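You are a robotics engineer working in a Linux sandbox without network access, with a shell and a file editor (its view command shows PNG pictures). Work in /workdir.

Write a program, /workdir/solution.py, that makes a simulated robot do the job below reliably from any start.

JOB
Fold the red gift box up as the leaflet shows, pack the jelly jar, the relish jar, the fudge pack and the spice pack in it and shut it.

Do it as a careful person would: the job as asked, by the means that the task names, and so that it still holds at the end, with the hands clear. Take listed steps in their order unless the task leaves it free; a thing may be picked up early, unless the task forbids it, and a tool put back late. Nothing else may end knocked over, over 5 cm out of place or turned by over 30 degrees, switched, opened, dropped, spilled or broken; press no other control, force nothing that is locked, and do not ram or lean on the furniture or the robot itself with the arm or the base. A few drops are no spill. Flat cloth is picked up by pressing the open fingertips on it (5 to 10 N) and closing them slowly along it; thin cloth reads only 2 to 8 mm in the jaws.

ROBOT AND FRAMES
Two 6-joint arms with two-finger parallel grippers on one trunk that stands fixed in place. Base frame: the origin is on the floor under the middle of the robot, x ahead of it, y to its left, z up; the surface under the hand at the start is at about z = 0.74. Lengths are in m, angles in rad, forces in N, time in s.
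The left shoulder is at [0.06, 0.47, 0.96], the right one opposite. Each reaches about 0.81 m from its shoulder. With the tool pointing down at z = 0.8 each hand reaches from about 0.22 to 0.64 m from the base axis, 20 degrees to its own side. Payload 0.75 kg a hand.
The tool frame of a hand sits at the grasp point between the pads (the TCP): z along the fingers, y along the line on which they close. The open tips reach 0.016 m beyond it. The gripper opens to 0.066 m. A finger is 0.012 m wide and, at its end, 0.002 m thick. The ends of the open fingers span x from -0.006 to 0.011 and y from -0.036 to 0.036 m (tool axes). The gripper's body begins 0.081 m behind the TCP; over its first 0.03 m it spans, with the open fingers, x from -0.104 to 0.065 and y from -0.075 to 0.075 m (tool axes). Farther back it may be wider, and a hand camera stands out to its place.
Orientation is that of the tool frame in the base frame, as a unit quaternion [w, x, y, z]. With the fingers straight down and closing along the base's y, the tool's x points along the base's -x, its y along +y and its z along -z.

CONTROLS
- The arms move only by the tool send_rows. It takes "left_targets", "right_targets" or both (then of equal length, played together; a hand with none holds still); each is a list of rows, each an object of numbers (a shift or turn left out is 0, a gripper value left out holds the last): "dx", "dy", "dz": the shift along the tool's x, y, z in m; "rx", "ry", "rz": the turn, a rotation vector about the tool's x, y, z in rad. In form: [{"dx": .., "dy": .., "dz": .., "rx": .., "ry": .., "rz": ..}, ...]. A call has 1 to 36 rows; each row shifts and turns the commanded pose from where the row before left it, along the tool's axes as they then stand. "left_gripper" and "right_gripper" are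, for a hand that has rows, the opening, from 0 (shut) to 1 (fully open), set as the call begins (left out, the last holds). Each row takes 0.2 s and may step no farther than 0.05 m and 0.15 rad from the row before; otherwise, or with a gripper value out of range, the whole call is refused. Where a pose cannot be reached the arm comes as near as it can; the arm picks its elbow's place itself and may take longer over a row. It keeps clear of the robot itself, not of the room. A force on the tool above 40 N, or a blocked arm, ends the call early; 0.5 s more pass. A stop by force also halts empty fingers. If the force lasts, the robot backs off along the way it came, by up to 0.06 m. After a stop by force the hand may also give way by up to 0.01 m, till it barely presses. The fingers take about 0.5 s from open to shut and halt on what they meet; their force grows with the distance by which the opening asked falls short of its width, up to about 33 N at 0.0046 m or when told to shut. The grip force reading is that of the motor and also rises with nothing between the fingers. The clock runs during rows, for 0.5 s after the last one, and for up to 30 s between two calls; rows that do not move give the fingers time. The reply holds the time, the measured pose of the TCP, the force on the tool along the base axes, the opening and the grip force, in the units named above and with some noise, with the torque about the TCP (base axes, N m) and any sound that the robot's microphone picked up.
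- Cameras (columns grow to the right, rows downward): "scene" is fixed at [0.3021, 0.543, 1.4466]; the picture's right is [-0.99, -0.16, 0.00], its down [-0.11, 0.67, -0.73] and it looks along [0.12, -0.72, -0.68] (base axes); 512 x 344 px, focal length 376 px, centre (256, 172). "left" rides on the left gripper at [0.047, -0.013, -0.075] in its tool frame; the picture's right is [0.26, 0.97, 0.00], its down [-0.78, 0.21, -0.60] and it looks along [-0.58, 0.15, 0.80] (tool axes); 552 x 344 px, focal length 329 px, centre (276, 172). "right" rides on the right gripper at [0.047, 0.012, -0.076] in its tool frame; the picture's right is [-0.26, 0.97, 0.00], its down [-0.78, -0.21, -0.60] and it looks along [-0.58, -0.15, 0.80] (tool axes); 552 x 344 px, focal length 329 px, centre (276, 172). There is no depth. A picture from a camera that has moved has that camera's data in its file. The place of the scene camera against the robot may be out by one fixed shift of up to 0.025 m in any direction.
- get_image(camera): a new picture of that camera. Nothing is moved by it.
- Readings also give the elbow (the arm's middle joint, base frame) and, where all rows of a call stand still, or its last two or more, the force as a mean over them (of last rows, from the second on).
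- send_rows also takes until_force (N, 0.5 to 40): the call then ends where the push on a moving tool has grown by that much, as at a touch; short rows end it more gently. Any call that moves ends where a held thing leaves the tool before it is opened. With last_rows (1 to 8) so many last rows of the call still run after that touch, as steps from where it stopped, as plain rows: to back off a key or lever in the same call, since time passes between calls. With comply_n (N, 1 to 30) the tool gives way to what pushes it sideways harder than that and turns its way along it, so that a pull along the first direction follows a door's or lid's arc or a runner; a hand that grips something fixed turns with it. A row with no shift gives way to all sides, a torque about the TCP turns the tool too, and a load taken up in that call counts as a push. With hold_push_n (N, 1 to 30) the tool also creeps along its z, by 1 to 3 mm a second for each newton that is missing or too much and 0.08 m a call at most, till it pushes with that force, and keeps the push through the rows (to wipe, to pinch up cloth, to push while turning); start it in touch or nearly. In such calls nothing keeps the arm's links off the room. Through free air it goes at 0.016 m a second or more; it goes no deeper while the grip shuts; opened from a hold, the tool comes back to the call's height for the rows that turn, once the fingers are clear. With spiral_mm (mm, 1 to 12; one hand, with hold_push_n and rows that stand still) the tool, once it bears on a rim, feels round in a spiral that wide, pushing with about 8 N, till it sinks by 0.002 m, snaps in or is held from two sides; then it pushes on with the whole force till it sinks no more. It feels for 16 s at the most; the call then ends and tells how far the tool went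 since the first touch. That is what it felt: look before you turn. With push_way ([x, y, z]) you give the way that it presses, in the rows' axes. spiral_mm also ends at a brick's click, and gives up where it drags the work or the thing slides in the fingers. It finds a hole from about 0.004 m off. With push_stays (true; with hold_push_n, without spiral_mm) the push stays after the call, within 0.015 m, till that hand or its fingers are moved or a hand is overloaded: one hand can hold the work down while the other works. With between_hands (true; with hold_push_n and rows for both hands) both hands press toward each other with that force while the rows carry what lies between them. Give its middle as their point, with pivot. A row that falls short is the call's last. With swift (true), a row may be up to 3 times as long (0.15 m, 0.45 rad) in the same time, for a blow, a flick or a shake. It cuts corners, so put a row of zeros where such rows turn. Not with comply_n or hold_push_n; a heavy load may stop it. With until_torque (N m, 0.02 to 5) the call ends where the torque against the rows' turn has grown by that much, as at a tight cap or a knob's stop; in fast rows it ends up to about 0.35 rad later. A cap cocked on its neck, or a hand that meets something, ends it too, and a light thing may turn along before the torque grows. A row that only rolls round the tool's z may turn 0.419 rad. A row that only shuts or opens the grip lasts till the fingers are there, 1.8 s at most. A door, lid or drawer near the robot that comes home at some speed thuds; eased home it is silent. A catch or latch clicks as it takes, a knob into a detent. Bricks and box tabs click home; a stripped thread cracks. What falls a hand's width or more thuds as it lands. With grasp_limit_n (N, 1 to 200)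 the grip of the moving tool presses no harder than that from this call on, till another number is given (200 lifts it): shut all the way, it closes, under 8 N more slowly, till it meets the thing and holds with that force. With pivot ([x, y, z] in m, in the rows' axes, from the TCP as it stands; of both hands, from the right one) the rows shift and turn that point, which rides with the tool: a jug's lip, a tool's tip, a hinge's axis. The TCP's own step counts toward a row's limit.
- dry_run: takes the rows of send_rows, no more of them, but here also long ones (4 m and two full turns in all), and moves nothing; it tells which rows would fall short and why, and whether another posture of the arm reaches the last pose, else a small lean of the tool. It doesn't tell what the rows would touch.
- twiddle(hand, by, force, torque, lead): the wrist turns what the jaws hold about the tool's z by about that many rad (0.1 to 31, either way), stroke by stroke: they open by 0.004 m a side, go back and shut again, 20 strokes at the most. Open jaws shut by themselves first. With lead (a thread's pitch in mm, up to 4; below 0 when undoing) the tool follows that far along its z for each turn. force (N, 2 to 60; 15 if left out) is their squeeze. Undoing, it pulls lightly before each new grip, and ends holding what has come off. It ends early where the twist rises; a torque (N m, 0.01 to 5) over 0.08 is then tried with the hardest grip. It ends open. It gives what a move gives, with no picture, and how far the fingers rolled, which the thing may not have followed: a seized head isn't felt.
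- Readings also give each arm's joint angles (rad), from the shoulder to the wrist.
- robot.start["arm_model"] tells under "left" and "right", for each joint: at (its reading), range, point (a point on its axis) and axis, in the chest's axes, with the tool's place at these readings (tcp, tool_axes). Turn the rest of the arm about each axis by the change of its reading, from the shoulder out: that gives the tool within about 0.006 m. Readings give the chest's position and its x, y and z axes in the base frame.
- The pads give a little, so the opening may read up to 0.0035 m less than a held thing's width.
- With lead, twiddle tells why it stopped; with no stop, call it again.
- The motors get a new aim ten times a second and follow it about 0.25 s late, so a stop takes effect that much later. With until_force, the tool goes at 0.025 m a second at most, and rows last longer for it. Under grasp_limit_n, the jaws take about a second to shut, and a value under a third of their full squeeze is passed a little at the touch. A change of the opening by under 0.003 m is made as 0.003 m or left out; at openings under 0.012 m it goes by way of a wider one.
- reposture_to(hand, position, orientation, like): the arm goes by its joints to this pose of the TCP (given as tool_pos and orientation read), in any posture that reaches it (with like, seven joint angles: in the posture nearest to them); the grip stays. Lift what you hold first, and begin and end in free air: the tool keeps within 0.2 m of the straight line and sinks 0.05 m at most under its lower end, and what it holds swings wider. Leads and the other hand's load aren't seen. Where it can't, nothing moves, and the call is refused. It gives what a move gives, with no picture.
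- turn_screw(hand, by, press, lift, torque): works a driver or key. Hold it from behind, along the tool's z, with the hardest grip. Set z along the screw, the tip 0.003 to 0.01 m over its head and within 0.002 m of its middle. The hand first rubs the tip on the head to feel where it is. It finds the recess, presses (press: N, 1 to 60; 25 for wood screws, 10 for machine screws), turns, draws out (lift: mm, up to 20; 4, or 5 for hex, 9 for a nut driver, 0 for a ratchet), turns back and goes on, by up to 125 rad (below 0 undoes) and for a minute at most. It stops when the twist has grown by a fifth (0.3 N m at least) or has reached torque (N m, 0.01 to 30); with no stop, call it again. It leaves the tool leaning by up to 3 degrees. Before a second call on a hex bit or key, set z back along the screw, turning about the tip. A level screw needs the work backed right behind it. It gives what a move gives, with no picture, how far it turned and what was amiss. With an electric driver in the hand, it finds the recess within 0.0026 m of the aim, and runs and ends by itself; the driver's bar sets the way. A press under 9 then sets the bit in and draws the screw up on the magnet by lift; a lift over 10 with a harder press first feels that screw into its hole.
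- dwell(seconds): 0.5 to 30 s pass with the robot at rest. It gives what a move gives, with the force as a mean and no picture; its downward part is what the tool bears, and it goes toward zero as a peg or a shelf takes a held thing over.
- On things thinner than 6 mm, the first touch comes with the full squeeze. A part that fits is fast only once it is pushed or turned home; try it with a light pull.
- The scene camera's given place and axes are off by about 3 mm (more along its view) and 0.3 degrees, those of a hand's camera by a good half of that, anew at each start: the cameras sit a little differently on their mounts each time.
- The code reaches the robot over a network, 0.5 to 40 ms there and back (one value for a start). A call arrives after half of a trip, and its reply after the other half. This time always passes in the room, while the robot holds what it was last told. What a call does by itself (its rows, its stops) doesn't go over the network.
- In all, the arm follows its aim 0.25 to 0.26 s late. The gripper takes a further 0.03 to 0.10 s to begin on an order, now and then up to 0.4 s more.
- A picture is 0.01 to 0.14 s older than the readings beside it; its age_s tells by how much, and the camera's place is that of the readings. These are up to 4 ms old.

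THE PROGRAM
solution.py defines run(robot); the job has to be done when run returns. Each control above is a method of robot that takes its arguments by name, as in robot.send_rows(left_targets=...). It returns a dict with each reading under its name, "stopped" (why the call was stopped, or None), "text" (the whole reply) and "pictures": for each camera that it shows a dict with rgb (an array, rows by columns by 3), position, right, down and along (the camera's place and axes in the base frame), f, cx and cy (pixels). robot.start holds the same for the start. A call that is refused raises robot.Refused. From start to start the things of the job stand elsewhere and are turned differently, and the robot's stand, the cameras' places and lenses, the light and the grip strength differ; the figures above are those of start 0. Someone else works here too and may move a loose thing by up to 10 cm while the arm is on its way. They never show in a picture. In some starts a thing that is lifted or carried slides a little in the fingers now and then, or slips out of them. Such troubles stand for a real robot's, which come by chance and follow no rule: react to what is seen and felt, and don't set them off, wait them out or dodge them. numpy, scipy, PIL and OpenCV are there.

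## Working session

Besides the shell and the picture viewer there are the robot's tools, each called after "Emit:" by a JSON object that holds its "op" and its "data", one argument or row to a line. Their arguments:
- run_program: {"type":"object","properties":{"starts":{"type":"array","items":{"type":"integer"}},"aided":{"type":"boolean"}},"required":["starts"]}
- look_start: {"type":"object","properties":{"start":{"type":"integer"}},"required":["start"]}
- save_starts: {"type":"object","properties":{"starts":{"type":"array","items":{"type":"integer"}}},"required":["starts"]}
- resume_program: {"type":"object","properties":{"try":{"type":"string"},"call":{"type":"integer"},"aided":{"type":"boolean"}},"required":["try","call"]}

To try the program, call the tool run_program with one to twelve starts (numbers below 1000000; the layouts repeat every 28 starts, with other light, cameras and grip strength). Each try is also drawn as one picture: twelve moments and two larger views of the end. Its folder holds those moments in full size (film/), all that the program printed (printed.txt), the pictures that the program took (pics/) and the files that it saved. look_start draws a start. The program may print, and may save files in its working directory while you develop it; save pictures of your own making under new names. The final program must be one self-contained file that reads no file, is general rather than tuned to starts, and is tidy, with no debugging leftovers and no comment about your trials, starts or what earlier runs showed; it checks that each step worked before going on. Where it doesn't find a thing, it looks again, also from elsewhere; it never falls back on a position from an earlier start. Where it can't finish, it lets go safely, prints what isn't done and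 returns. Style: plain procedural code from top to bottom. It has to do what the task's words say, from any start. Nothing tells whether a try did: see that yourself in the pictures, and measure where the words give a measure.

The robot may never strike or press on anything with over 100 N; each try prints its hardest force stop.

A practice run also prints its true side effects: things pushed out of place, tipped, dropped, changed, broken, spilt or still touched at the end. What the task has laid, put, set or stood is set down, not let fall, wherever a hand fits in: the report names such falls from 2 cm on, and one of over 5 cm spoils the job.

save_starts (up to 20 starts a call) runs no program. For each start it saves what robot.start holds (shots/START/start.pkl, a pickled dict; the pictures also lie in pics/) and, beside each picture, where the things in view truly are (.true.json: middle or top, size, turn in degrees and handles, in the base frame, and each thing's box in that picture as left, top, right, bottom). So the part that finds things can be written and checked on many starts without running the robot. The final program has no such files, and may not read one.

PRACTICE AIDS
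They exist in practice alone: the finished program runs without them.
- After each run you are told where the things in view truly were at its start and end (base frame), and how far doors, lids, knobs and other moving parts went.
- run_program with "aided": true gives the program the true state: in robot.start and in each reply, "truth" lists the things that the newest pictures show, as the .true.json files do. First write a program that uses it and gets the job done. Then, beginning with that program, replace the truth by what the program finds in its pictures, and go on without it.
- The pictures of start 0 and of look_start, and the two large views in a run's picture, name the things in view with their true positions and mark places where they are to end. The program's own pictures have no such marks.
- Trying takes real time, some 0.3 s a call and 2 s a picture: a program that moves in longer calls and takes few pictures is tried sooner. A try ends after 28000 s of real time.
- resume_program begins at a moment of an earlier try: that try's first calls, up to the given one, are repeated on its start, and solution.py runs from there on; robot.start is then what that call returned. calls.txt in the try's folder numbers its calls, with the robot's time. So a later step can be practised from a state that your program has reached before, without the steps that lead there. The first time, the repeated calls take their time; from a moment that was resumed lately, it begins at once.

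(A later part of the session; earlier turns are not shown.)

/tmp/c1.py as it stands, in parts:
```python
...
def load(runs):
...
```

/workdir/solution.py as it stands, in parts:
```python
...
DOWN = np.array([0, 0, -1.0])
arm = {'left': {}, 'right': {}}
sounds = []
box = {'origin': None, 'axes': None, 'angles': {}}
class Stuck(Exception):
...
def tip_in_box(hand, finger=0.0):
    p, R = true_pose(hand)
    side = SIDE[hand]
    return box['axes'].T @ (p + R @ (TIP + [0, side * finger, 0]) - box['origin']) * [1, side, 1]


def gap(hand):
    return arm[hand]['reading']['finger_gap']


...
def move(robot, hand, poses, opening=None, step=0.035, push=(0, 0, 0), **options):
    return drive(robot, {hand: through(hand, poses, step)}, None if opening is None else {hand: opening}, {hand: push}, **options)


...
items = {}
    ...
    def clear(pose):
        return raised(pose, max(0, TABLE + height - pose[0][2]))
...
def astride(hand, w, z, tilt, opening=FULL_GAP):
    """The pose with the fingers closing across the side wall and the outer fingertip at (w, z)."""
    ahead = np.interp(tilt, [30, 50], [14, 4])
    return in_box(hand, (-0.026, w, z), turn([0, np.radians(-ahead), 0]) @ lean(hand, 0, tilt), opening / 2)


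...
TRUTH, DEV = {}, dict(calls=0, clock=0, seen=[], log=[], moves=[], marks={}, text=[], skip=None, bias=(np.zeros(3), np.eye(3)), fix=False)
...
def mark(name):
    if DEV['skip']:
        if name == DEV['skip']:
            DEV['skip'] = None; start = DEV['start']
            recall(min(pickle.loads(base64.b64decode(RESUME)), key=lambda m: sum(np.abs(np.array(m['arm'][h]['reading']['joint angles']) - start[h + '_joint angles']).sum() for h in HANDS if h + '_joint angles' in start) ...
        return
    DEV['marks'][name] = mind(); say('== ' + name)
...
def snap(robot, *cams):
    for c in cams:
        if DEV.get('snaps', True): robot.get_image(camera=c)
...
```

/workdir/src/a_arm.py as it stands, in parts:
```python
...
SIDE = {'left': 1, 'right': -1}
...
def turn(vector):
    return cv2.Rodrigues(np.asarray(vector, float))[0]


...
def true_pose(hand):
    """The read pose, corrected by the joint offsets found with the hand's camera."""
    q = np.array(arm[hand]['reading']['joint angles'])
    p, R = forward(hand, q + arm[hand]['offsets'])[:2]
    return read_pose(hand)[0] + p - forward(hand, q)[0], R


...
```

```bash
cd /workdir; cat src/z_dev.py | sed -n 1,108p | cut -c1-220 | head -70; grep -h "== right\|== rolled\|== louter" runs/05[34]_start*/dev.txt | cut -c1-150
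```

```text
# ================= development wrapper
import pickle, base64, time, copy, traceback, collections
np.set_printoptions(precision=4, suppress=True, linewidth=200)
TRUTH, DEV = {}, dict(calls=0, clock=0, seen=[], log=[], moves=[], marks={}, text=[], skip=None, bias=(np.zeros(3), np.eye(3)), fix=False)
SHORT = {'red gift box': 'floor', 'front wall': 'front', 'back wall': 'back', 'tuck flap': 'tuck'}
def short(n):
    n = n.replace('red gift box ', ''); n = SHORT.get(n, n)
    return n.replace('outer wall', 'outer').replace('inner wall', 'inner').replace('wall top', 'top').replace('lid wing', 'wing')
def abbr(n): return ''.join(w[0] for w in n.split()) if ' ' in n else n
def out(*a): DEV['text'].append(' '.join(map(str, a)))
def note(r):
    t = r.get('truth') or []
    if isinstance(t, dict): t = t['things']
    for x in t: TRUTH[short(x['name'])] = x
    DEV['seen'] = [short(x['name']) for x in t]
    DEV['clock'] = r.get('clock', DEV['clock'])
def mind(): return copy.deepcopy(dict(arm=arm, box=box, items=items, table=table, wood=wood, scene_error=scene_error, truth=TRUTH, bias=DEV['bias'], calls=DEV['calls']))
def recall(m):
    for k in ('arm', 'box', 'items', 'table', 'wood'): globals()[k].clear(); globals()[k].update(copy.deepcopy(m[k]))
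    scene_error[:] = m['scene_error']; DEV.update(calls=m['calls'], bias=m['bias']); TRUTH.update(m['truth'])
class Spy:
    def __init__(self, robot):
        self.robot = robot; self.start = robot.start; self.Refused = robot.Refused; note(robot.start)
    def __getattr__(self, name):
        def call(**k):
            r = getattr(self.robot, name)(**k); DEV['calls'] += 1; note(r)
            if name == 'get_image':
                DEV['log'].append(dict(mind(), n=DEV['calls'], cam=k['camera'], pic=r['pictures'][k['camera']], seen=list(DEV['seen']), by=[f.name for f in traceback.extract_stack()[-7:-1]]))
            else:
                DEV['moves'].append(dict(n=DEV['calls'], r={a: b for a, b in r.items() if a not in ('pictures', 'truth', 'text')}, cmd={h: copy.deepcopy(arm[h]['command']) for h in HANDS}, goal={h: copy.deepcopy(arm[h]['
                extra = [l for l in r['text'].split('\n') if not l.startswith(('left_', 'right_', 'chest', 'clock', 'left joints', 'right joints', 'stops so far'))]
                if extra and name != 'dwell': out('   ! call', DEV['calls'], [f.name for f in traceback.extract_stack()[-5:-2]], str(extra)[:200])
            return r
        return call
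def state():
    b = TRUTH.get('floor')
    if not b: return '~ ' + ' '.join('%s=%.0f' % (abbr(n), a) for n, a in box['angles'].items() if abs(a) > 2)
    s = ' '.join('%s=%.0f%s' % (abbr(n), TRUTH[n]['now'], '' if n in DEV['seen'] else '?') for n in PANELS if n in TRUTH and abs(TRUTH[n].get('now', 0)) > 1.5 and not (abs(TRUTH[n]['now'] - 90) < 2.6 and n.split()[-1] in
    return s + ' | %.0f %.0f %.0f y%.0f t%s%s' % (*np.array(b['centre']) * 1000, b['yaw'] + 90, b['tilt'], '' if 'floor' in DEV['seen'] else '?')
def say(label, hand=None, finger=0.0):
    if not DEV['skip']: out('%d %.0fs' % (DEV['calls'], DEV['clock']), label, *([np.round(tip_in_box(hand, finger) * 1000, 1), 'g%.1f' % (gap(hand) * 1000), np.round(arm[hand]['reading']['wrist_force'])] if hand else [])
def truth_box():
    b = TRUTH['floor']; yaw = (b['yaw'] + 180) % 180 - 90
    return np.array([*b['centre'][:2], TABLE]), yawed(yaw)
def box_error():
    o, B = truth_box(); d, t = DEV['bias']
    return np.r_[(box['origin'] - o - d)[:2] * 1000, np.degrees(turn_between(t @ B, box['axes'])[2])]
def cheat():
    o, B = truth_box(); d, turned = DEV['bias']
    box.update(origin=o + d, axes=turned @ B); box['angles'].update({n: TRUTH[n].get('now', 0) for n in CREASES if n in TRUTH})
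def mark(name):
    if DEV['skip']:
        if name == DEV['skip']:
            DEV['skip'] = None; start = DEV['start']
            recall(min(pickle.loads(base64.b64decode(RESUME)), key=lambda m: sum(np.abs(np.array(m['arm'][h]['reading']['joint angles']) - start[h + '_joint angles']).sum() for h in HANDS if h + '_joint angles' in start)
        return
    DEV['marks'][name] = mind(); say('== ' + name)
def moving(f): pass
def snap(robot, *cams):
    for c in cams:
        if DEV.get('snaps', True): robot.get_image(camera=c)
def skippable(name):
    f = globals()[name]
    globals()[name] = lambda *a, **k: collections.defaultdict(lambda: 90) if DEV['skip'] else f(*a, **k)
def watched(name):
    f = globals()[name]
    def g(robot, *a):
        doubtful = [x for x in a if isinstance(x, str) and x in CREASES]
        try: return f(robot, *a)
241 438s == rolled lid=3 lfe=97? rt=99 ri=60 | 432 9 741 y-3 t0
247 445s == right front=87 lid=3 lfe=97? rt=80 ri=100 | 433 7 741 y-1 t0
271 480s == louter front=87 lfe=97? lo=28 lt=2 li=9 rt=81 ri=100 | 435 8 742 y-2 t0
262 480s == rolled front=84 lid=2 rt=86 ri=75 | 426 4 741 y3 t0
286 512s == right front=85 lid=2 rt=80 ri=100 | 423 1 741 y4 t0
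310 547s == louter front=85 lo=33 li=2 rt=80 ri=100 | 425 1 741 y4 t0
245 444s == rolled lid=3 rt=97 ri=62 | 428 9 741 y0 t0
251 450s == right front=84 lid=3 rt=80 ri=100 | 428 7 741 y2 t0
275 486s == louter front=84 lo=30 lt=4 li=4 rt=81 ri=100 | 430 4 742 y1 t0
267 468s == rolled front=86 lid=2 lfe=84 rt=99 ri=61 | 435 10 741 y4 t0
293 503s == right lfe=84 rt=82 ri=98 | 432 4 741 y5 t0
319 542s == louter lfe=84? lo=31 li=6 rt=83 ri=98 | 433 3 741 y5 t0
245 445s == rolled front=86 lid=2 lbe=85 rt=98 ri=63 | 419 5 741 y2 t0
251 452s == right front=85 lid=2 lbe=85 rt=83 ri=97 | 420 4 741 y4 t0
275 488s == louter front=85 lbe=85? lo=28 lt=3 li=8 rt=83 ri=97 | 421 1 741 y3 t0
238 445s == rolled lid=2 rt=98 ri=62 | 428 8 741 y2 t0
256 469s == right front=86 lid=2 rt=80 ri=100 | 424 3 741 y3 t0
280 505s == louter front=86 lo=33 rt=80 ri=100 | 431 -1 742 y3 t0
230 420s == rolled lid=3 lfe=93? lbe=87 rt=99 ri=61 | 424 11 741 y2 t0
236 427s == right lid=2 lfe=93? lbe=87 rt=80 ri=100 | 426 10 741 y3 t0
260 462s == louter front=87 lfe=93? lo=27 li=11 rt=81 ri=100 | 427 9 742 y2 t0
248 448s == rolled front=87 lid=2 lfe=94? rt=95 ri=68 | 422 8 742 y2 t0
254 454s == right front=84 lid=2 lfe=94? rt=81 ri=99 | 423 7 742 y3 t0
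278 490s == louter front=84 lfe=94? lo=28 lt=3 li=9 rt=82 ri=99 | 425 4 742 y2 t0
261 476s == rolled lid=2 lfe=96? rt=99 ri=61 | 428 10 741 y1 t0
267 484s == right front=86 lid=2 lfe=96? rt=83 ri=97 | 428 8 741 y2 t0
291 520s == louter front=86 lfe=96? lo=28 li=13 rt=84 ri=97 | 430 4 741 y1 t0
304 530s == rolled lid=3 lfe=103? rt=99 ri=61 | 413 10 741 y0 t0
310 537s == right front=84 lid=3 lfe=103? rt=80 ri=100 | 414 11 741 y1 t0
334 572s == louter front=84 lfe=103 lo=33 li=2 rt=81 ri=100 | 416 8 742 y-1 t0
260 469s == rolled lid=2 rt=98 ri=62 | 420 -1 741 y2 t0
279 492s == right lid=2 rt=81 ri=99 | 414 -6 741 y2 t0
303 527s == louter lo=33 rt=81 ri=99 | 423 -11 742 y1 t0
```

```bash
cd /workdir; for d in runs/04[5-9]_start* runs/05*_start*; do [ -f $d/dev.txt ] && grep -q "slid" $d/dev.txt && { echo "$d" | sed 's/runs.//' | tr '\n' ' '; grep "slid\|click\|== right\|== step2" $d/dev.txt | awk '/click/{printf "C "; next} /== right/{printf "| "; next} /== step2/{next} {printf "s "}'; echo; }; done 2>&1 | column -c 200; python3 - <<'E'
import pickle
L=pickle.load(open('/workdir/runs/054_start7/log.pkl','rb'))
print([ (l['n'],l['cam']) for l in L if l['n']>300])
l=[l for l in L if l['n']==367][0]
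for k in ('left inner','left top','left outer','left front ear','floor'): print(l['truth'][k])
E
```

```text
[(301, 'scene'), (303, 'scene'), (310, 'right'), (315, 'scene'), (316, 'left'), (318, 'scene'), (319, 'left'), (323, 'left'), (325, 'scene'), (326, 'left'), (331, 'scene'), (333, 'scene'), (334, 'left'), (337, 'scene'), (339, 'scene'), (341, 'scene'), (343, 'scene'), (347, 'scene'), (349, 'scene'), (355, 'left'), (361, 'left'), (367, 'left'), (373, 'left')]
{'name': 'red gift box left inner wall', 'centre': [0.417, 0.101, 0.776], 'handles': [[0.417, 0.101, 0.752]], 'moves': 'turns', 'axis': [1.0, -0.02, 0.0], 'pivot': [0.417, 0.101, 0.808], 'now': 102.4, 'shut_open': [90.0, 0.0]}
{'name': 'red gift box left wall top', 'centre': [0.417, 0.104, 0.807], 'moves': 'turns', 'axis': [1.0, -0.02, 0.0], 'pivot': [0.417, 0.107, 0.807], 'now': 77.9, 'shut_open': [90.0, 0.0]}
{'name': 'red gift box left outer wall', 'centre': [0.417, 0.107, 0.774], 'moves': 'turns', 'axis': [1.0, -0.02, 0.0], 'pivot': [0.417, 0.107, 0.742], 'now': 89.8, 'shut_open': [90.0, 0.0]}
{'name': 'red gift box left front ear', 'centre': [0.379, 0.105, 0.776], 'handles': [[0.402, 0.104, 0.774]], 'moves': 'turns', 'axis': [0.11, 0.0, -0.99], 'pivot': [0.35, 0.105, 0.775], 'now': 89.6, 'shut_open': [90.0, 0.0]}
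{'name': 'red gift box', 'centre': [0.415, 0.009, 0.742], 'size': [0.196, 0.128, 0.003], 'yaw': -91.0, 'tilt': 0, 'foot_top_z': [0.74, 0.743]}bash: column: command not found
```

```bash
cd /workdir; for d in runs/0[3-5]*_start*; do [ -f $d/dev.txt ] && grep -q "slid" $d/dev.txt && { echo "$d" | sed 's/runs.//;s/_start/:/' | tr '\n' ' '; grep "  slid\|click\|== right\|== step2" $d/dev.txt | awk '/click/{printf "C"; next} /== right/{printf "|"; next} /== step2/{next} {printf "s"}'; printf "   "; }; done 2>&1; echo; grep -h -B1 "  slid" runs/054_start13/dev.txt runs/053_start2/dev.txt runs/054_start17/dev.txt runs/054_start9/dev.txt | grep -v "^--" | cut -c1-150
```

```text
042:3 ssss   043:3 Cs|Cs   044:10 ssss   044:12 Cs|Cs   044:16 Cs|Cs   044:2 ssCs|Cs   044:27 Cs|ssss   044:6 ssss   044:8 Cs|Cs   049:5 ssss   051:5 sCs|Cs   054:11 Cs|Cs   054:13 sssCs|Cs   054:14 Cs|sCs   054:15 sssCs|sCs   054:17 Cs|Cs   054:18 ssCs|Cs   054:20 Cs|Cs   054:21 Cs|Cs   054:4 Cs|Cs   054:7 Cs|ssss   054:9 ssCs|Cs   
264 482s   pinched [-26.7  95.1  13.1] g8.4 [-2. -2. -6.] front=84 lid=2 rt=69 ri=111 | 426 4 742 y4 t0
268 486s   slid [-26.7  96.    4.1] g8.7 [-3.  0. 16.] front=83 lid=2 rt=69 ri=111 | 426 3 741 y4 t0
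270 490s   pinched [-28.7  96.8  23.5] g8.4 [ 1.  4. -2.] front=83 lid=2 rt=69 ri=111 | 426 2 743 y4 t1
274 495s   slid [-28.2  97.2   4. ] g8.7 [3. 6. 7.] front=83 lid=2 rt=69 ri=111 | 425 2 741 y5 t0
276 498s   pinched [-28.9  97.1  22.9] g8.4 [ 3.  4. -3.] front=83 lid=2 rt=70 ri=110 | 424 2 743 y4 t1
280 503s   slid [-28.6  97.    4. ] g8.7 [-4. -4.  7.] front=84 lid=2 rt=74 ri=106 | 424 2 741 y4 t0
   ! call 284 ['<lambda>', 'lock_side', 'move'] ['heard: click, click']
286 512s   slid [-28.6  97.5   3.9] g8.7 [-2.  1. 21.] front=85 lid=2 rt=80 ri=100 | 423 1 741 y4 t0
   ! call 329 ['<lambda>', 'lock_side', 'move'] ['heard: click, click']
331 569s   slid [-26.2  94.2   4.9] g8.7 [-3.  3. 16.] front=85 lt=82 li=98 rt=80 ri=100 | 427 0 741 y3 t0
   ! call 249 ['<lambda>', 'lock_side', 'move'] ['heard: click, click']
251 452s   slid [-25.   95.9   4.2] g8.5 [ 1.  3. 15.] front=85 lid=2 lbe=85 rt=83 ri=97 | 420 4 741 y4 t0
   ! call 292 ['<lambda>', 'lock_side', 'move'] ['heard: click, click']
294 508s   slid [-26.8  91.8   4.9] g8.3 [ 3. -6. 15.] front=85 lt=81 li=99 rt=84 ri=97 | 422 1 741 y3 t0
262 471s   pinched [-28.2  92.3  16.9] g8.4 [ 3.  6. -2.] front=87 lid=2 rt=70 ri=110 | 421 -1 741 y3 t0
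266 475s   slid [-25.9  93.    7.5] g8.6 [ 1.  2. 21.] front=83 lid=2 rt=70 ri=110 | 421 -1 741 y3 t0
269 479s   pinched [-34.5  97.8  14.3] g8.4 [  1.   3. -18.] front=83 lid=3 rt=69 ri=111 | 413 -7 747 y2 t3
273 484s   slid [-33.7  97.8   3.2] g8.6 [ -9. -10.  10.] front=83 lid=2 rt=69 ri=111 | 413 -7 741 y2 t0
   ! call 277 ['<lambda>', 'lock_side', 'move'] ['heard: click, click']
279 492s   slid [-28.3  96.7   3.3] g8.4 [-3. -3.  5.] lid=2 rt=81 ri=99 | 414 -6 741 y2 t0
   ! call 320 ['<lambda>', 'lock_side', 'move'] ['heard: click, click']
322 547s   slid [-22.5  94.7  10.5] g8.6 [ 1. -2. 22.] front=87 lt=82 li=98 rt=81 ri=99 | 425 -12 742 y-1 t0
```

```bash
cd /workdir; cat dev/mk.py; sed -n 70,108p src/z_dev.py | cut -c1-240; ls exp | tail; grep -n "down 248" runs/054_start13/dev.txt runs/054_start15/dev.txt runs/054_start9/dev.txt runs/054_start18/dev.txt runs/053_start2/dev.txt runs/054_start7/dev.txt | cut -c1-150
```

```text
import sys, glob, pickle, base64, re
# mk.py final | mk.py dev [mark run ...]   (env EXTRA: code appended)
import os
files=sorted(glob.glob('/workdir/src/*.py'))
if sys.argv[1]=='final':
    src=''.join(open(f).read() for f in files if 'z_dev' not in f)
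    open('/workdir/solution.py','w').write(''.join(l for l in src.splitlines(True) if not l.rstrip().endswith('#dev')))
    sys.exit()
src=''.join(open(f).read() for f in files); blob=None
if len(sys.argv)>2:
    ms=[]
    for pre in sys.argv[3:]:
        for d in sorted(glob.glob(f'/workdir/runs/{pre}*')):
            m=pickle.load(open(d+'/marks.pkl','rb')).get(sys.argv[2])
            if m: ms.append(m); print('resume',d.split('/')[-1],m['calls'])
    blob=base64.b64encode(pickle.dumps(ms)).decode()
open('/workdir/solution.py','w').write(src+'\nRESUME = %r\nFROM = %r\n'%(blob,sys.argv[2] if blob else None)+os.environ.get('EXTRA','')+'\n')
        try: return f(robot, *a)
        finally:
            if 'floor' in TRUTH:
                e = box_error(); d = {n: box['angles'].get(n, 0) - TRUTH[n].get('now', 0) for n in CREASES if n in TRUTH}
                bad = np.abs(e[:2]).max() > 4 or abs(e[2]) > 2.5 or any(abs(d.get(n, 0)) > 12 for n in doubtful)
                out('   %s %d %s share %.2f err' % ('BAD' if bad else 'see', DEV['calls'], name, DEV.get('share', 0)), np.round(e, 1), ' '.join('%s%s%+.0f' % ('*' * (n in doubtful), abbr(n), x) for n, x in d.items() if abs(x) > 6 or n in do
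                if bad and DEV['fix']: cheat()
            else: out('   see %d %s share %.2f' % (DEV['calls'], name, DEV.get('share', 0)), np.round(box['origin'][:2] * 1000), '%.1f' % box_yaw(), ' '.join('%s=%.0f' % (abbr(n), box['angles'][n]) for n in doubtful))
    globals()[name] = g
def item_error(name, it):
    t = TRUTH[name]
    return np.round(np.r_[(it['place'] - DEV['bias'][0] - t['centre'])[:2] * 1000, 0 if 'jar' in name else (it['yaw'] - t['yaw'] + 90) % 180 - 90], 1)
_measure, _survey, _see_item, _run = measure, survey, see_item, run
def measure(*a):
    DEV['share'] = _measure(*a); return DEV['share']
def survey(robot):
    t = time.process_time(); _survey(robot)
    if 'floor' in TRUTH:
        o, B = truth_box(); DEV['bias'] = box['origin'] - o, box['axes'] @ B.T
        out('bias', np.round(DEV['bias'][0] * 1000, 1), np.degrees(turn_between(B, box['axes'])[2]).round(2), 'cpu %.1f' % (time.process_time() - t), 'items', *[item_error(n, items[n]) for n in SIZES])
    out('table', np.round(table['left'], 3), np.round(table['right'], 3), 'leaflet', np.round(table['leaflet'][table['leaflet'][:, 0].argmin()], 3), 'scene', np.round(scene_error * 1000, 1))
    for h in HANDS: out('   ', np.round(arm[h]['offsets'][JOINTS] * 1000), np.round(arm[h]['mount'] * 1000, 1))
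def see_item(robot, hand, name, *a):
    r = _see_item(robot, hand, name, *a)
    out('   item %d %s %.2f' % (DEV['calls'], name, DEV['score']), r and (item_error(name, r) if name in TRUTH else np.round(r['place'], 3)), *([np.round(np.array(TRUTH[name]['centre']) * 1000), TRUTH[name].get('tilt')] if name in TRUTH els
    return r
for _n in ('look', 'find_box'): watched(_n)
for _n in 'set_up survey clear_table find_box square_up fold_wall fold_ears let_go raise_side go_home look hold_back lean_back_wall lock_side roll_side pack hold_tuck fold_wing hold_wall crease_tuck'.split(): skippable(_n)
def run(robot):
    robot = Spy(robot); DEV.update(skip=FROM, start=robot.start)
    try:
        _run(robot)
    except Exception:
        out(traceback.format_exc()); print(traceback.format_exc()[-400:])
    finally:
        say('END')
        pickle.dump(DEV['marks'], open('marks.pkl', 'wb')); pickle.dump(DEV['moves'], open('moves.pkl', 'wb')); pickle.dump(robot.start, open('start.pkl', 'wb'))
        for l in DEV['log']: l['pic'] = dict(l['pic'], rgb=cv2.imencode('.png', l['pic']['rgb'])[1])
        pickle.dump(DEV['log'], open('log.pkl', 'wb')); open('dev.txt', 'w').write('\n'.join(DEV['text']) + '\n')
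e1.py
e2.py
e3.py
runs/054_start13/dev.txt:77:261 477s   down 248 [-28.   72.7  22.1] g26.4 [-6. -9.  4.] front=84 back=84 lid=3 rt=87 ri=74 | 427 5 741 y2 t0
runs/054_start13/dev.txt:104:325 563s   down 248 [-26.8  74.   22.3] g25.1 [-6.  7.  3.] front=85? lt=92 li=70 rt=80 ri=100 | 426 0 741 y4 t0
runs/054_start15/dev.txt:76:266 466s   down 248 [-26.   68.3  26. ] g25.4 [ -7. -10.   8.] front=86 back=86 lfe=84? rt=98 ri=61 | 436 10 741 y3 t0
runs/054_start15/dev.txt:105:332 555s   down 248 [-25.7  71.9  27.5] g24.5 [-9. 10. 14.] lt=99 li=61 rt=83 ri=98 | 433 3 741 y5 t0
runs/054_start9/dev.txt:75:259 467s   down 248 [-30.4  70.   24. ] g24.2 [-7. -8.  6.] back=86 lid=2 rt=96 ri=65 | 421 0 741 y0 t0
runs/054_start9/dev.txt:100:316 540s   down 248 [-26.4  73.   24.9] g25.3 [-6.  9.  6.] lt=99 li=60 rt=81 ri=99 | 424 -12 741 y0 t0
runs/054_start18/dev.txt:71:237 443s   down 248 [-23.9  71.   25.8] g27.3 [-6. -8.  3.] back=86 rt=98 ri=61 | 428 8 741 y1 t0
runs/054_start18/dev.txt:96:295 520s   down 248 [-25.2  72.7  25.2] g25.0 [-5.  7.  5.] front=86? lt=98 li=61 rt=80 ri=100 | 433 -3 741 y2 t0
runs/054_start7/dev.txt:85:303 528s   down 248 [-28.5  71.5  21.7] g26.0 [ -7. -10.   6.] back=87 lfe=103? rt=99 ri=61 | 413 10 741 y0 t0
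runs/054_start7/dev.txt:106:349 589s   down 248 [-27.2  72.7  23.7] g24.2 [-8. 11.  5.] front=84 lt=82 li=80 rt=81 ri=99 | 418 7 742 y-2 t0
```

```bash
cd /workdir; cat > dev/lk.py <<'E'
import sys, glob, pickle, base64
# lk.py EXPFILE run:mark|call ...   builds a solution that recalls the nearest mind and runs experiment(robot)
src=''.join(open(f).read() for f in sorted(glob.glob('/workdir/src/*.py'))); ms=[]
for a in sys.argv[2:]:
    run,at=a.split(':'); d='/workdir/runs/'+run
    if at.isdigit():
        m=[l for l in pickle.load(open(d+'/log.pkl','rb')) if l['n']==int(at)][0]; m={k:v for k,v in m.items() if k not in('pic','by','seen')}
    else: m=pickle.load(open(d+'/marks.pkl','rb'))[at]
    ms.append(m); print('resume',run,m['calls'])
blob=base64.b64encode(pickle.dumps(ms)).decode()
open('/workdir/solution.py','w').write(src+'\nRESUME = %r\nFROM = "here"\n'%blob+open(sys.argv[1]).read()+'''
def _run(robot):
    mark('here'); experiment(robot)
''')
E
cat > exp/l1.py <<'E'
def show(label,hand):
    r=DEV['moves'][-1]['r']
    print(label,np.round(tip_in_box(hand)*1000,1),'g%.1f'%(gap(hand)*1000),'S%.0f'%r.get(hand+'_grasp_force',-1),np.round(arm[hand]['reading']['wrist_force']),*['%.1f'%TRUTH[n]['now'] for n in (hand+' outer',hand+' top',hand+' inner','front')],'CLICK' if 'click' in sounds else '')
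def experiment(robot):
    hand='left' if box['angles']['right top']>45 else 'right'
    snap(robot,'scene',hand)
    at=lambda z,o:astride(hand,0.0953+o/2,z,0,o)
    sounds.clear()
    move(robot,hand,[at(0.013,0.026)]*4,0.026,push=DOWN*5); show('wide',hand)
    for o in (0.022,0.018,0.015,0.012):
        move(robot,hand,[at(0.013,o)]*3,o,push=DOWN*3); show('o',hand)
    move(robot,hand,[at(0.013,0.009)]*6,0,push=DOWN*3,grasp_limit_n=3); show('lim3',hand)
    for z in (0.011,0.009,0.007,0.005):
        move(robot,hand,[at(z,0.009)]*2,push=DOWN*6); show('z',hand)
E
python3 dev/lk.py exp/l1.py 054_start7:349 054_start13:rolled 054_start15:rolled 054_start9:rolled 054_start18:rolled 053_start2:rolled
```

```text
resume 054_start7 349
resume 054_start13 262
resume 054_start15 267
resume 054_start9 260
resume 054_start18 238Traceback (most recent call last):
  File "/workdir/dev/lk.py", line 8, in <module>
    else: m=pickle.load(open(d+'/marks.pkl','rb'))[at]
            ~~~~~~~~~~~~~~~~~~~~~~~~~~~~~~~~~~~~~~^^^^
KeyError: 'rolled'
```

```bash
cd /workdir; python3 dev/lk.py exp/l1.py 054_start7:349 054_start13:rolled 054_start15:rolled 054_start9:rolled 054_start18:rolled
```

```text
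resume 054_start7 349
resume 054_start13 262
resume 054_start15 267
resume 054_start9 260
resume 054_start18 238
```

Emit:
{"op": "resume_program", "data": {
  "try": "054_start13",
  "call": 262,
  "aided": true
}}

```text
start 13: the program ran to its end; ended at 497 s after 16 calls; force stops 0; side effects: gift box lid is still touched; gift box right side is still touched; gift box right inner is still touched; picture: runs/055_start13/film.png
truly, at the start (base frame, m): red gift box middle [0.273, 0.051, 0.741], turned -96.0 degrees; jelly jar middle [0.529, 0.206, 0.76], turned 178.0 degrees; red gift box inside top [0.277, 0.051, 0.743], turned -96.0 degrees; relish jar middle [0.546, -0.205, 0.76], turned 164.0 degrees; fudge pack middle [0.491, 0.297, 0.75], turned 91.0 degrees; spice pack middle [0.362, -0.266, 0.75], turned 132.0 degrees; red gift box right back ear middle [0.355, -0.082, 0.741], turned to 0.0 degrees (shut 90.0, open 0.0); red gift box right inner wall middle [0.252, -0.15, 0.741], turned to 0.0 degrees (shut 90.0, open 0.0); red gift box right outer wall middle [0.26, -0.079, 0.741], turned to 0.0 degrees (shut 90.0, open 0.0); red gift box right lid wing middle [0.453, -0.08, 0.741], turned to 0.0 degrees (shut 90.0, open 0.0); red gift box left back ear middle [0.381, 0.164, 0.741], turned to 0.0 degrees (shut 90.0, open 0.0); red gift box back wall middle [0.37, 0.041, 0.741], turned to -0.0 degrees (shut 90.0, open 0.0); red gift box left wall top middle [0.291, 0.217, 0.741], turned to 0.0 degrees (shut 90.0, open 0.0); red gift box left outer wall middle [0.287, 0.181, 0.741], turned to 0.0 degrees (shut 90.0, open 0.0); red gift box left inner wall middle [0.294, 0.252, 0.741], turned to 0.0 degrees (shut 90.0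, open 0.0); red gift box left lid wing middle [0.476, 0.142, 0.741], turned to 0.0 degrees (shut 90.0, open 0.0)
truly, at the end (base frame, m): red gift box middle [0.424, 0.002, 0.741], turned -86.0 degrees; jelly jar middle [0.602, 0.3, 0.76], turned -170.0 degrees; red gift box inside top [0.428, 0.002, 0.743], turned -86.0 degrees; relish jar middle [0.589, -0.296, 0.76], turned 112.0 degrees; fudge pack middle [0.508, 0.346, 0.75], turned 10.0 degrees; spice pack middle [0.578, -0.2, 0.75], turned 122.0 degrees; red gift box right front ear middle [0.392, -0.096, 0.775], turned to 89.6 degrees (shut 90.0, open 0.0); red gift box right outer wall middle [0.43, -0.096, 0.774], turned to 89.8 degrees (shut 90.0, open 0.0); red gift box right inner wall middle [0.43, -0.09, 0.776], turned to 104.0 degrees (shut 90.0, open 0.0); red gift box right wall top middle [0.43, -0.093, 0.807], turned to 76.3 degrees (shut 90.0, open 0.0); red gift box left lid wing middle [0.477, 0.116, 0.87], turned to 0.4 degrees (shut 90.0, open 0.0); red gift box left back ear middle [0.453, 0.098, 0.772], turned to 90.3 degrees (shut 90.0, open 0.0); red gift box lid middle [0.484, 0.005, 0.869], turned to 1.6 degrees (shut 90.0, open 0.0); red gift box back wall middle [0.487, 0.006, 0.774], turned to 91.2 degrees (shut 90.0, open 0.0); red gift box front wall middle [0.357, -0.002, 0.774], turned to 84.3 degrees (shut 90.0, open 0.0); red gift box left front ear middle [0.38, 0.094, 0.775], turned to 89.6 degrees (shut 90.0, open 0.0)
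truly, parts that move: red gift box right back ear turns from 90 (shut) to 0 (open) degrees: 0 at the start, -3 to 151.1 on the way, 89.5 at the end; red gift box right inner wall turns from 90 (shut) to 0 (open) degrees: 0 at the start, 0 to 108.5 on the way, 104 at the end; red gift box right outer wall turns from 90 (shut) to 0 (open) degrees: 0 at the start, -5.8 to 91 on the way, 89.8 at the end; red gift box right lid wing turns from 90 (shut) to 0 (open) degrees: 0 at the start, 0 to 0.2 on the way, 0.1 at the end; red gift box left back ear turns from 90 (shut) to 0 (open) degrees: 0 at the start, -21.3 to 151.6 on the way, 90.3 at the end; red gift box back wall turns from 90 (shut) to 0 (open) degrees: -0 at the start, -0 to 137.6 on the way, 91.2 at the end; red gift box left wall top turns from 90 (shut) to 0 (open) degrees: 0 at the start, -0.2 to 3 on the way, -0.2 at the end; red gift box left outer wall turns from 90 (shut) to 0 (open) degrees: 0 at the start, 0 to 2.2 on the way, 0.1 at the end
wide [-29.3  89.2  11.9] g27.0 S2 [-3. -1.  7.] 89.0 87.2 78.1 84.3 
o [-30.   93.1  10.4] g22.0 S1 [-6. -6.  1.] 89.2 78.2 91.4 84.3 
o [-27.4  97.3  10.4] g18.3 S0 [-2. -1.  4.] 89.7 69.6 106.6 84.3 
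o [-27.4  96.4  10.3] g15.8 S1 [-4. -4.  4.] 89.7 69.5 106.7 84.3 
o [-27.5  95.6  10.7] g12.7 S2 [-2. -2.  3.] 89.8 69.5 107.3 84.3 
lim3 [-27.1  96.8  10.1] g9.0 S8 [-0.  1.  3.] 89.9 71.6 108.5 84.3 
z [-27.   96.9   9.7] g9.0 S8 [ 2.  4. 12.] 89.9 73.1 107.0 84.3 
z [-26.9  96.7   9.1] g9.0 S8 [ 0.  2. 13.] 89.9 74.5 105.7 84.3 
z [-26.7  96.8   7.9] g9.0 S8 [-1.  1. 13.] 89.9 75.4 104.8 84.3 
z [-26.2  96.7   5.5] g9.0 S8 [-1. -2. 14.] 89.8 76.3 104.0 84.3
```

```bash
cd /workdir; sed -n 1,75p src/b_see.py | cut -c1-200
```

```text
# ---------------------------------------------------------------- the box's shape

CARD = 0.003


def mirrored(points, along, across):
    return [(along * u, across * v) for u, v in points]


def both_sides(half):
    return half + mirrored(half, 1, -1)[::-1]


def blank_panels():
    """name: (parent, a point of the hinge, the way the flat panel runs from it, outline), in mm on the flat blank."""
    panels = {
        'floor': (None, (0, 0), (1, 0), both_sides([(-64, 98.3), (64, 98.3)])),
        'front': ('floor', (-64, 0), (-1, 0), both_sides([(-120, 3), (-123, 8), (-129, 10), (-129, 95), (-64, 95)])),
        'back': ('floor', (64, 0), (1, 0), both_sides([(64, 95), (129, 95)])),
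        'lid': ('back', (129, 0), (1, 0), both_sides([(129, 87), (253.6, 87)])),
        'tuck': ('lid', (253.6, 0), (1, 0), both_sides([(253.6, 82.5), (298, 82.5), (306, 80), (312, 74), (314.5, 65)])),
    }
    ear = [(67, 95), (67, 151), (71, 154.5), (110, 154.5), (125, 129), (127.5, 95)]
    wing = [(132, 87), (135, 100), (143, 113), (155, 125), (185, 142), (227.5, 142), (246.5, 87)]
    for hand, side in SIDE.items():
        for name, parent, hinge, along, points in (
                (' front ear', 'front', 95, -1, ear),
                (' back ear', 'back', 95, 1, ear),
                (' outer', 'floor', 98.3, 1, [(-65, 98.3), (-65, 163.2), (65, 163.2), (65, 98.3)]),
                (' top', hand + ' outer', 163.2, 1, [(-61, 163.2), (-61, 170), (61, 170), (61, 163.2)]),
                (' inner', hand + ' top', 170, 1, [(-61, 170), (-58.5, 233.5), (58.5, 233.5), (61, 170)]),
                (' wing', 'lid', 87, 1, wing)):
            panels[hand + name] = (parent, (0, side * hinge), (0, side), mirrored(points, along, side))
    return panels


def edge_samples(outline):
    """Points every 3 mm round a panel, each followed by the edge's direction."""
    samples = []
    for a, b in zip(outline, np.roll(outline, -1, 0)):
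        count = max(1, int(np.linalg.norm(b - a) / 0.003))
        samples += [[*(a + (b - a) * (k + 0.5) / count), 0, *unit(b - a), 0] for k in range(count)]
    return np.array(samples)


PANELS = blank_panels()
OUTLINES = {name: np.array(panel[3]) / 1000 for name, panel in PANELS.items()}
EDGES = {name: edge_samples(outline) for name, outline in OUTLINES.items()}
CREASES = list(PANELS)[1:]


def hangs_on(name, crease):
    return name is not None and (name == crease or hangs_on(PANELS[name][0], crease))


def placements(origin, axes, angles):
    """For each panel: the turn and shift that take it from the flat blank to its place, and its hinge's point and axis."""
    placed = {'floor': (axes, origin, None, None)}
    for name, (parent, hinge, way, _) in PANELS.items():
        if parent:
            R, shift = placed[parent][:2]
            point, axis = np.array([hinge[0] / 1000, hinge[1] / 1000, CARD / 2]), np.array([way[1], -way[0], 0.0])
            fold = turn(axis * np.radians(angles.get(name, 0.0)))
            placed[name] = (R @ fold, shift + R @ (point - fold @ point), R @ point + shift, R @ axis)
    return placed


def face(name, placed, z=CARD / 2):
    return np.c_[OUTLINES[name], np.full(len(OUTLINES[name]), z)] @ placed[name][0].T + placed[name][1]


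def box_panels(**angles):
    return placements(box['origin'], box['axes'], {**box['angles'], **angles})
```

```bash
cd /workdir; cat > exp/l0.py <<'E'
def show(label,hand):
    r=DEV['moves'][-1]['r']
    print(label,np.round(tip_in_box(hand)*1000,1),'g%.1f'%(gap(hand)*1000),'S%.0f'%r.get(hand+'_grasp_force',-1),np.round(arm[hand]['reading']['wrist_force']),*['%.1f'%TRUTH[n]['now'] for n in (hand+' outer',hand+' top',hand+' inner','front','back')],np.round(np.array(TRUTH['floor']['centre'])*1000),'CLICK' if 'click' in sounds else '')
E
cat exp/l0.py - > exp/l2.py <<'E'
def experiment(robot):
    hand='left' if box['angles']['right top']>45 else 'right'
    snap(robot,'scene',hand)
    at=lambda z,o:astride(hand,0.0953+o/2,z,0,o)
    sounds.clear()
    move(robot,hand,[at(0.016,0.026)]*4,0.026,push=DOWN*5); show('wide',hand)
    move(robot,hand,[at(0.018,0.009)]*6,0,grasp_limit_n=16); show('lim',hand)
    for z,f in ((0.017,8),(0.016,14),(0.014,18),(0.012,22),(0.010,24),(0.008,25),(0.006,25)):
        move(robot,hand,[at(z,0.009)]*2,push=DOWN*f); show('z',hand)
        if 'click' in sounds: break
E
python3 dev/lk.py exp/l2.py 054_start7:349 054_start13:rolled 054_start15:rolled 054_start9:rolled 054_start18:rolled >/dev/null
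```

```text
(no output)
```

Emit:
{"op": "resume_program", "data": {
  "try": "054_start13",
  "call": 262,
  "aided": true
}}

```text
start 13: the program ran to its end; ended at 490 s after 11 calls; force stops 0; side effects: gift box lid is still touched; gift box right side is still touched; gift box right inner is still touched; gift box front is still touched; picture: runs/056_start13/film.png
truly, at the start (base frame, m): red gift box middle [0.273, 0.051, 0.741], turned -96.0 degrees; jelly jar middle [0.529, 0.206, 0.76], turned 178.0 degrees; red gift box inside top [0.277, 0.051, 0.743], turned -96.0 degrees; relish jar middle [0.546, -0.205, 0.76], turned 164.0 degrees; fudge pack middle [0.491, 0.297, 0.75], turned 91.0 degrees; spice pack middle [0.362, -0.266, 0.75], turned 132.0 degrees; red gift box right back ear middle [0.355, -0.082, 0.741], turned to 0.0 degrees (shut 90.0, open 0.0); red gift box right inner wall middle [0.252, -0.15, 0.741], turned to 0.0 degrees (shut 90.0, open 0.0); red gift box right outer wall middle [0.26, -0.079, 0.741], turned to 0.0 degrees (shut 90.0, open 0.0); red gift box right lid wing middle [0.453, -0.08, 0.741], turned to 0.0 degrees (shut 90.0, open 0.0); red gift box left back ear middle [0.381, 0.164, 0.741], turned to 0.0 degrees (shut 90.0, open 0.0); red gift box back wall middle [0.37, 0.041, 0.741], turned to -0.0 degrees (shut 90.0, open 0.0); red gift box left wall top middle [0.291, 0.217, 0.741], turned to 0.0 degrees (shut 90.0, open 0.0); red gift box left outer wall middle [0.287, 0.181, 0.741], turned to 0.0 degrees (shut 90.0, open 0.0); red gift box left inner wall middle [0.294, 0.252, 0.741], turned to 0.0 degrees (shut 90.0, open 0.0); red gift box left lid wing middle [0.476, 0.142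, 0.741], turned to 0.0 degrees (shut 90.0, open 0.0)
truly, at the end (base frame, m): red gift box middle [0.426, 0.002, 0.741], turned -85.0 degrees; jelly jar middle [0.602, 0.3, 0.76], turned -170.0 degrees; red gift box inside top [0.43, 0.003, 0.743], turned -85.0 degrees; relish jar middle [0.589, -0.296, 0.76], turned 112.0 degrees; fudge pack middle [0.508, 0.346, 0.75], turned 10.0 degrees; spice pack middle [0.578, -0.2, 0.75], turned 122.0 degrees; red gift box right front ear middle [0.395, -0.095, 0.776], turned to 89.6 degrees (shut 90.0, open 0.0); red gift box right outer wall middle [0.434, -0.096, 0.774], turned to 90.0 degrees (shut 90.0, open 0.0); red gift box right inner wall middle [0.434, -0.089, 0.776], turned to 103.1 degrees (shut 90.0, open 0.0); red gift box right wall top middle [0.434, -0.092, 0.807], turned to 77.2 degrees (shut 90.0, open 0.0); red gift box left lid wing middle [0.476, 0.118, 0.87], turned to 0.4 degrees (shut 90.0, open 0.0); red gift box left back ear middle [0.453, 0.1, 0.772], turned to 90.3 degrees (shut 90.0, open 0.0); red gift box lid middle [0.485, 0.007, 0.869], turned to 2.1 degrees (shut 90.0, open 0.0); red gift box back wall middle [0.49, 0.007, 0.774], turned to 91.2 degrees (shut 90.0, open 0.0); red gift box front wall middle [0.359, -0.003, 0.774], turned to 83.5 degrees (shut 90.0, open 0.0); red gift box left front ear middle [0.38, 0.094, 0.776], turned to 89.6 degrees (shut 90.0, open 0.0)
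truly, parts that move: red gift box right back ear turns from 90 (shut) to 0 (open) degrees: 0 at the start, 0 to 0 on the way, 0 at the end; red gift box right inner wall turns from 90 (shut) to 0 (open) degrees: 0 at the start, 0 to 110.7 on the way, 103.1 at the end; red gift box right outer wall turns from 90 (shut) to 0 (open) degrees: 0 at the start, 0 to 90 on the way, 90 at the end; red gift box right lid wing turns from 90 (shut) to 0 (open) degrees: 0 at the start, 0 to 0 on the way, 0 at the end; red gift box left back ear turns from 90 (shut) to 0 (open) degrees: 0 at the start, 0 to 90.3 on the way, 90.3 at the end; red gift box back wall turns from 90 (shut) to 0 (open) degrees: -0 at the start, -0 to 91.3 on the way, 91.2 at the end; red gift box left wall top turns from 90 (shut) to 0 (open) degrees: 0 at the start, 0 to 0 on the way, 0 at the end; red gift box left outer wall turns from 90 (shut) to 0 (open) degrees: 0 at the start, 0 to 0 on the way, 0 at the end
wide [-28.8  89.   14.5] g27.0 S2 [3. 6. 6.] 89.0 87.2 78.2 84.3 91.2 [426.   4. 741.] 
lim [-25.5  96.6  15.6] g8.7 S13 [ 0.  2. -6.] 90.0 69.4 110.7 84.3 91.3 [427.   2. 742.] 
z [-25.6  96.6  15.6] g8.7 S12 [-2. -0. 13.] 90.0 69.4 110.6 84.3 91.3 [427.   2. 741.] 
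z [-25.6  96.7  15.3] g8.7 S13 [ 3.  5. 19.] 90.0 69.7 110.4 84.3 91.3 [427.   2. 741.] 
z [-25.8  97.   13.3] g9.0 S13 [-1. -0. 21.] 90.0 70.0 110.0 84.3 91.3 [427.   2. 741.] 
z [-26.5  97.    8.2] g9.0 S13 [ 2.  2. 21.] 90.0 70.3 109.7 84.1 91.3 [427.   2. 741.] 
z [-26.4  96.9   6.6] g8.7 S13 [ 5.  8. 22.] 90.0 74.5 105.7 83.5 91.2 [426.   2. 741.] 
z [-26.5  96.9   6.4] g8.7 S13 [ 2.  3. 26.] 90.0 76.0 104.2 83.5 91.2 [426.   2. 741.] 
z [-26.4  96.9   6.2] g8.7 S12 [ 0.  2. 26.] 90.0 77.2 103.1 83.5 91.2 [426.   2. 741.]
```

```bash
cd /workdir; cat exp/l0.py - > exp/l2.py <<'E'
def experiment(robot):
    hand='left' if box['angles']['right top']>45 else 'right'
    snap(robot,'scene',hand)
    def at(z,o,tilt=0):
        p,R=astride(hand,0.0953+o/2,z,0,o); c=p+R@[0.0038,0,0.006]; T=turn(box['axes'][:,0]*SIDE[hand]*np.radians(tilt))
        return c+T@(p-c),T@R
    sounds.clear()
    move(robot,hand,[at(0.016,0.026)]*4,0.026,push=DOWN*5); show('wide',hand)
    move(robot,hand,[at(0.018,0.009)]*6,0,grasp_limit_n=4); show('lim',hand)
    move(robot,hand,[at(0.018,0.009)]*4,0,push=DOWN*8,grasp_limit_n=200); show('full',hand)
    for t in (2,4,6,8,11,14):
        move(robot,hand,[at(0.017,0.009,t)]*2,push=DOWN*12); show('t%d'%t,hand)
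        if 'click' in sounds: break
    print(true_pose(hand)[1][:,2])
    snap(robot,'scene',hand)
E
python3 dev/lk.py exp/l2.py 054_start7:349 054_start13:rolled 054_start15:rolled 054_start9:rolled 054_start18:rolled >/dev/null
```

```text
(no output)
```

Emit:
{"op": "resume_program", "data": {
  "try": "054_start13",
  "call": 262,
  "aided": true
}}

```text
start 13: the program ran to its end; ended at 491 s after 13 calls; force stops 0; side effects: gift box lid is still touched; gift box right side is still touched; gift box right inner is still touched; picture: runs/057_start13/film.png
truly, at the start (base frame, m): red gift box middle [0.273, 0.051, 0.741], turned -96.0 degrees; jelly jar middle [0.529, 0.206, 0.76], turned 178.0 degrees; red gift box inside top [0.277, 0.051, 0.743], turned -96.0 degrees; relish jar middle [0.546, -0.205, 0.76], turned 164.0 degrees; fudge pack middle [0.491, 0.297, 0.75], turned 91.0 degrees; spice pack middle [0.362, -0.266, 0.75], turned 132.0 degrees; red gift box right back ear middle [0.355, -0.082, 0.741], turned to 0.0 degrees (shut 90.0, open 0.0); red gift box right inner wall middle [0.252, -0.15, 0.741], turned to 0.0 degrees (shut 90.0, open 0.0); red gift box right outer wall middle [0.26, -0.079, 0.741], turned to 0.0 degrees (shut 90.0, open 0.0); red gift box right lid wing middle [0.453, -0.08, 0.741], turned to 0.0 degrees (shut 90.0, open 0.0); red gift box left back ear middle [0.381, 0.164, 0.741], turned to 0.0 degrees (shut 90.0, open 0.0); red gift box back wall middle [0.37, 0.041, 0.741], turned to -0.0 degrees (shut 90.0, open 0.0); red gift box left wall top middle [0.291, 0.217, 0.741], turned to 0.0 degrees (shut 90.0, open 0.0); red gift box left outer wall middle [0.287, 0.181, 0.741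], turned to 0.0 degrees (shut 90.0, open 0.0); red gift box left inner wall middle [0.294, 0.252, 0.741], turned to 0.0 degrees (shut 90.0, open 0.0); red gift box left lid wing middle [0.476, 0.142, 0.741], turned to 0.0 degrees (shut 90.0, open 0.0)
truly, at the end (base frame, m): red gift box middle [0.425, 0.002, 0.741], turned -86.0 degrees; jelly jar middle [0.602, 0.3, 0.76], turned -170.0 degrees; red gift box inside top [0.429, 0.002, 0.743], turned -86.0 degrees; relish jar middle [0.589, -0.296, 0.76], turned 112.0 degrees; fudge pack middle [0.508, 0.346, 0.75], turned 10.0 degrees; spice pack middle [0.578, -0.2, 0.75], turned 122.0 degrees; red gift box right front ear middle [0.394, -0.096, 0.775], turned to 90.1 degrees (shut 90.0, open 0.0); red gift box right outer wall middle [0.432, -0.096, 0.774], turned to 90.4 degrees (shut 90.0, open 0.0); red gift box right inner wall middle [0.432, -0.089, 0.776], turned to 101.2 degrees (shut 90.0, open 0.0); red gift box right wall top middle [0.432, -0.092, 0.807], turned to 79.1 degrees (shut 90.0, open 0.0); red gift box left lid wing middle [0.476, 0.117, 0.87], turned to 0.4 degrees (shut 90.0, open 0.0); red gift box left back ear middle [0.453, 0.099, 0.772], turned to 90.3 degrees (shut 90.0, open 0.0); red gift box lid middle [0.484, 0.006, 0.869], turned to 2.1 degrees (shut 90.0, open 0.0); red gift box back wall middle [0.488, 0.007, 0.774], turned to 91.2 degrees (shut 90.0, open 0.0); red gift box front wall middle [0.358, -0.003, 0.774], turned to 84.3 degrees (shut 90.0, open 0.0); red gift box left front ear middle [0.38, 0.094, 0.775], turned to 89.6 degrees (shut 90.0, open 0.0)
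truly, parts that move: red gift box right back ear turns from 90 (shut) to 0 (open) degrees: 0 at the start, 0 to 0 on the way, 0 at the end; red gift box right inner wall turns from 90 (shut) to 0 (open) degrees: 0 at the start, 0 to 110.5 on the way, 101.2 at the end; red gift box right outer wall turns from 90 (shut) to 0 (open) degrees: 0 at the start, 0 to 90.4 on the way, 90.4 at the end; red gift box right lid wing turns from 90 (shut) to 0 (open) degrees: 0 at the start, 0 to 0 on the way, 0 at the end; red gift box left back ear turns from 90 (shut) to 0 (open) degrees: 0 at the start, 0 to 90.3 on the way, 90.3 at the end; red gift box back wall turns from 90 (shut) to 0 (open) degrees: -0 at the start, -0 to 91.3 on the way, 91.2 at the end; red gift box left wall top turns from 90 (shut) to 0 (open) degrees: 0 at the start, 0 to 0 on the way, 0 at the end; red gift box left outer wall turns from 90 (shut) to 0 (open) degrees: 0 at the start, 0 to 0 on the way, 0 at the end
wide [-28.9  88.9  14.4] g27.0 S2 [ 5. 10.  6.] 89.0 87.4 77.8 84.3 91.2 [426.   4. 741.] 
lim [-28.7  92.7  14.4] g23.2 S4 [ 6. 11. -1.] 89.0 86.5 79.2 84.3 91.2 [424.  -1. 742.] 
full [-27.2  98.2  13.6] g8.4 S20 [ 2.  5. 11.] 90.0 69.5 110.5 84.3 91.3 [425.   1. 741.] 
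t2 [-27.1  98.4  13.5] g8.7 S20 [-4. -5. 13.] 90.0 70.0 110.1 84.3 91.3 [425.   1. 741.] 
t4 [-27.1  98.4  13.7] g9.0 S20 [-5. -8. 12.] 90.3 70.5 109.6 84.3 91.2 [425.   1. 741.] 
t6 [-27.1  98.6  13.5] g9.3 S21 [-6. -9. 15.] 90.4 73.2 107.0 84.3 91.2 [425.   1. 741.] 
t8 [-27.1  99.3  13. ] g10.9 S22 [ -8. -10.  13.] 90.4 77.1 103.1 84.3 91.2 [425.   1. 741.] 
t11 [-27.3 100.6  12.4] g13.9 S22 [-5. -8. 13.] 90.4 78.1 102.1 84.3 91.2 [425.   1. 741.] 
t14 [-27.9 100.8  12.1] g16.4 S22 [ -5. -10.  12.] 90.4 79.1 101.2 84.3 91.2 [425.   2. 741.] 
[ 0.2489 -0.2316 -0.9404]
```

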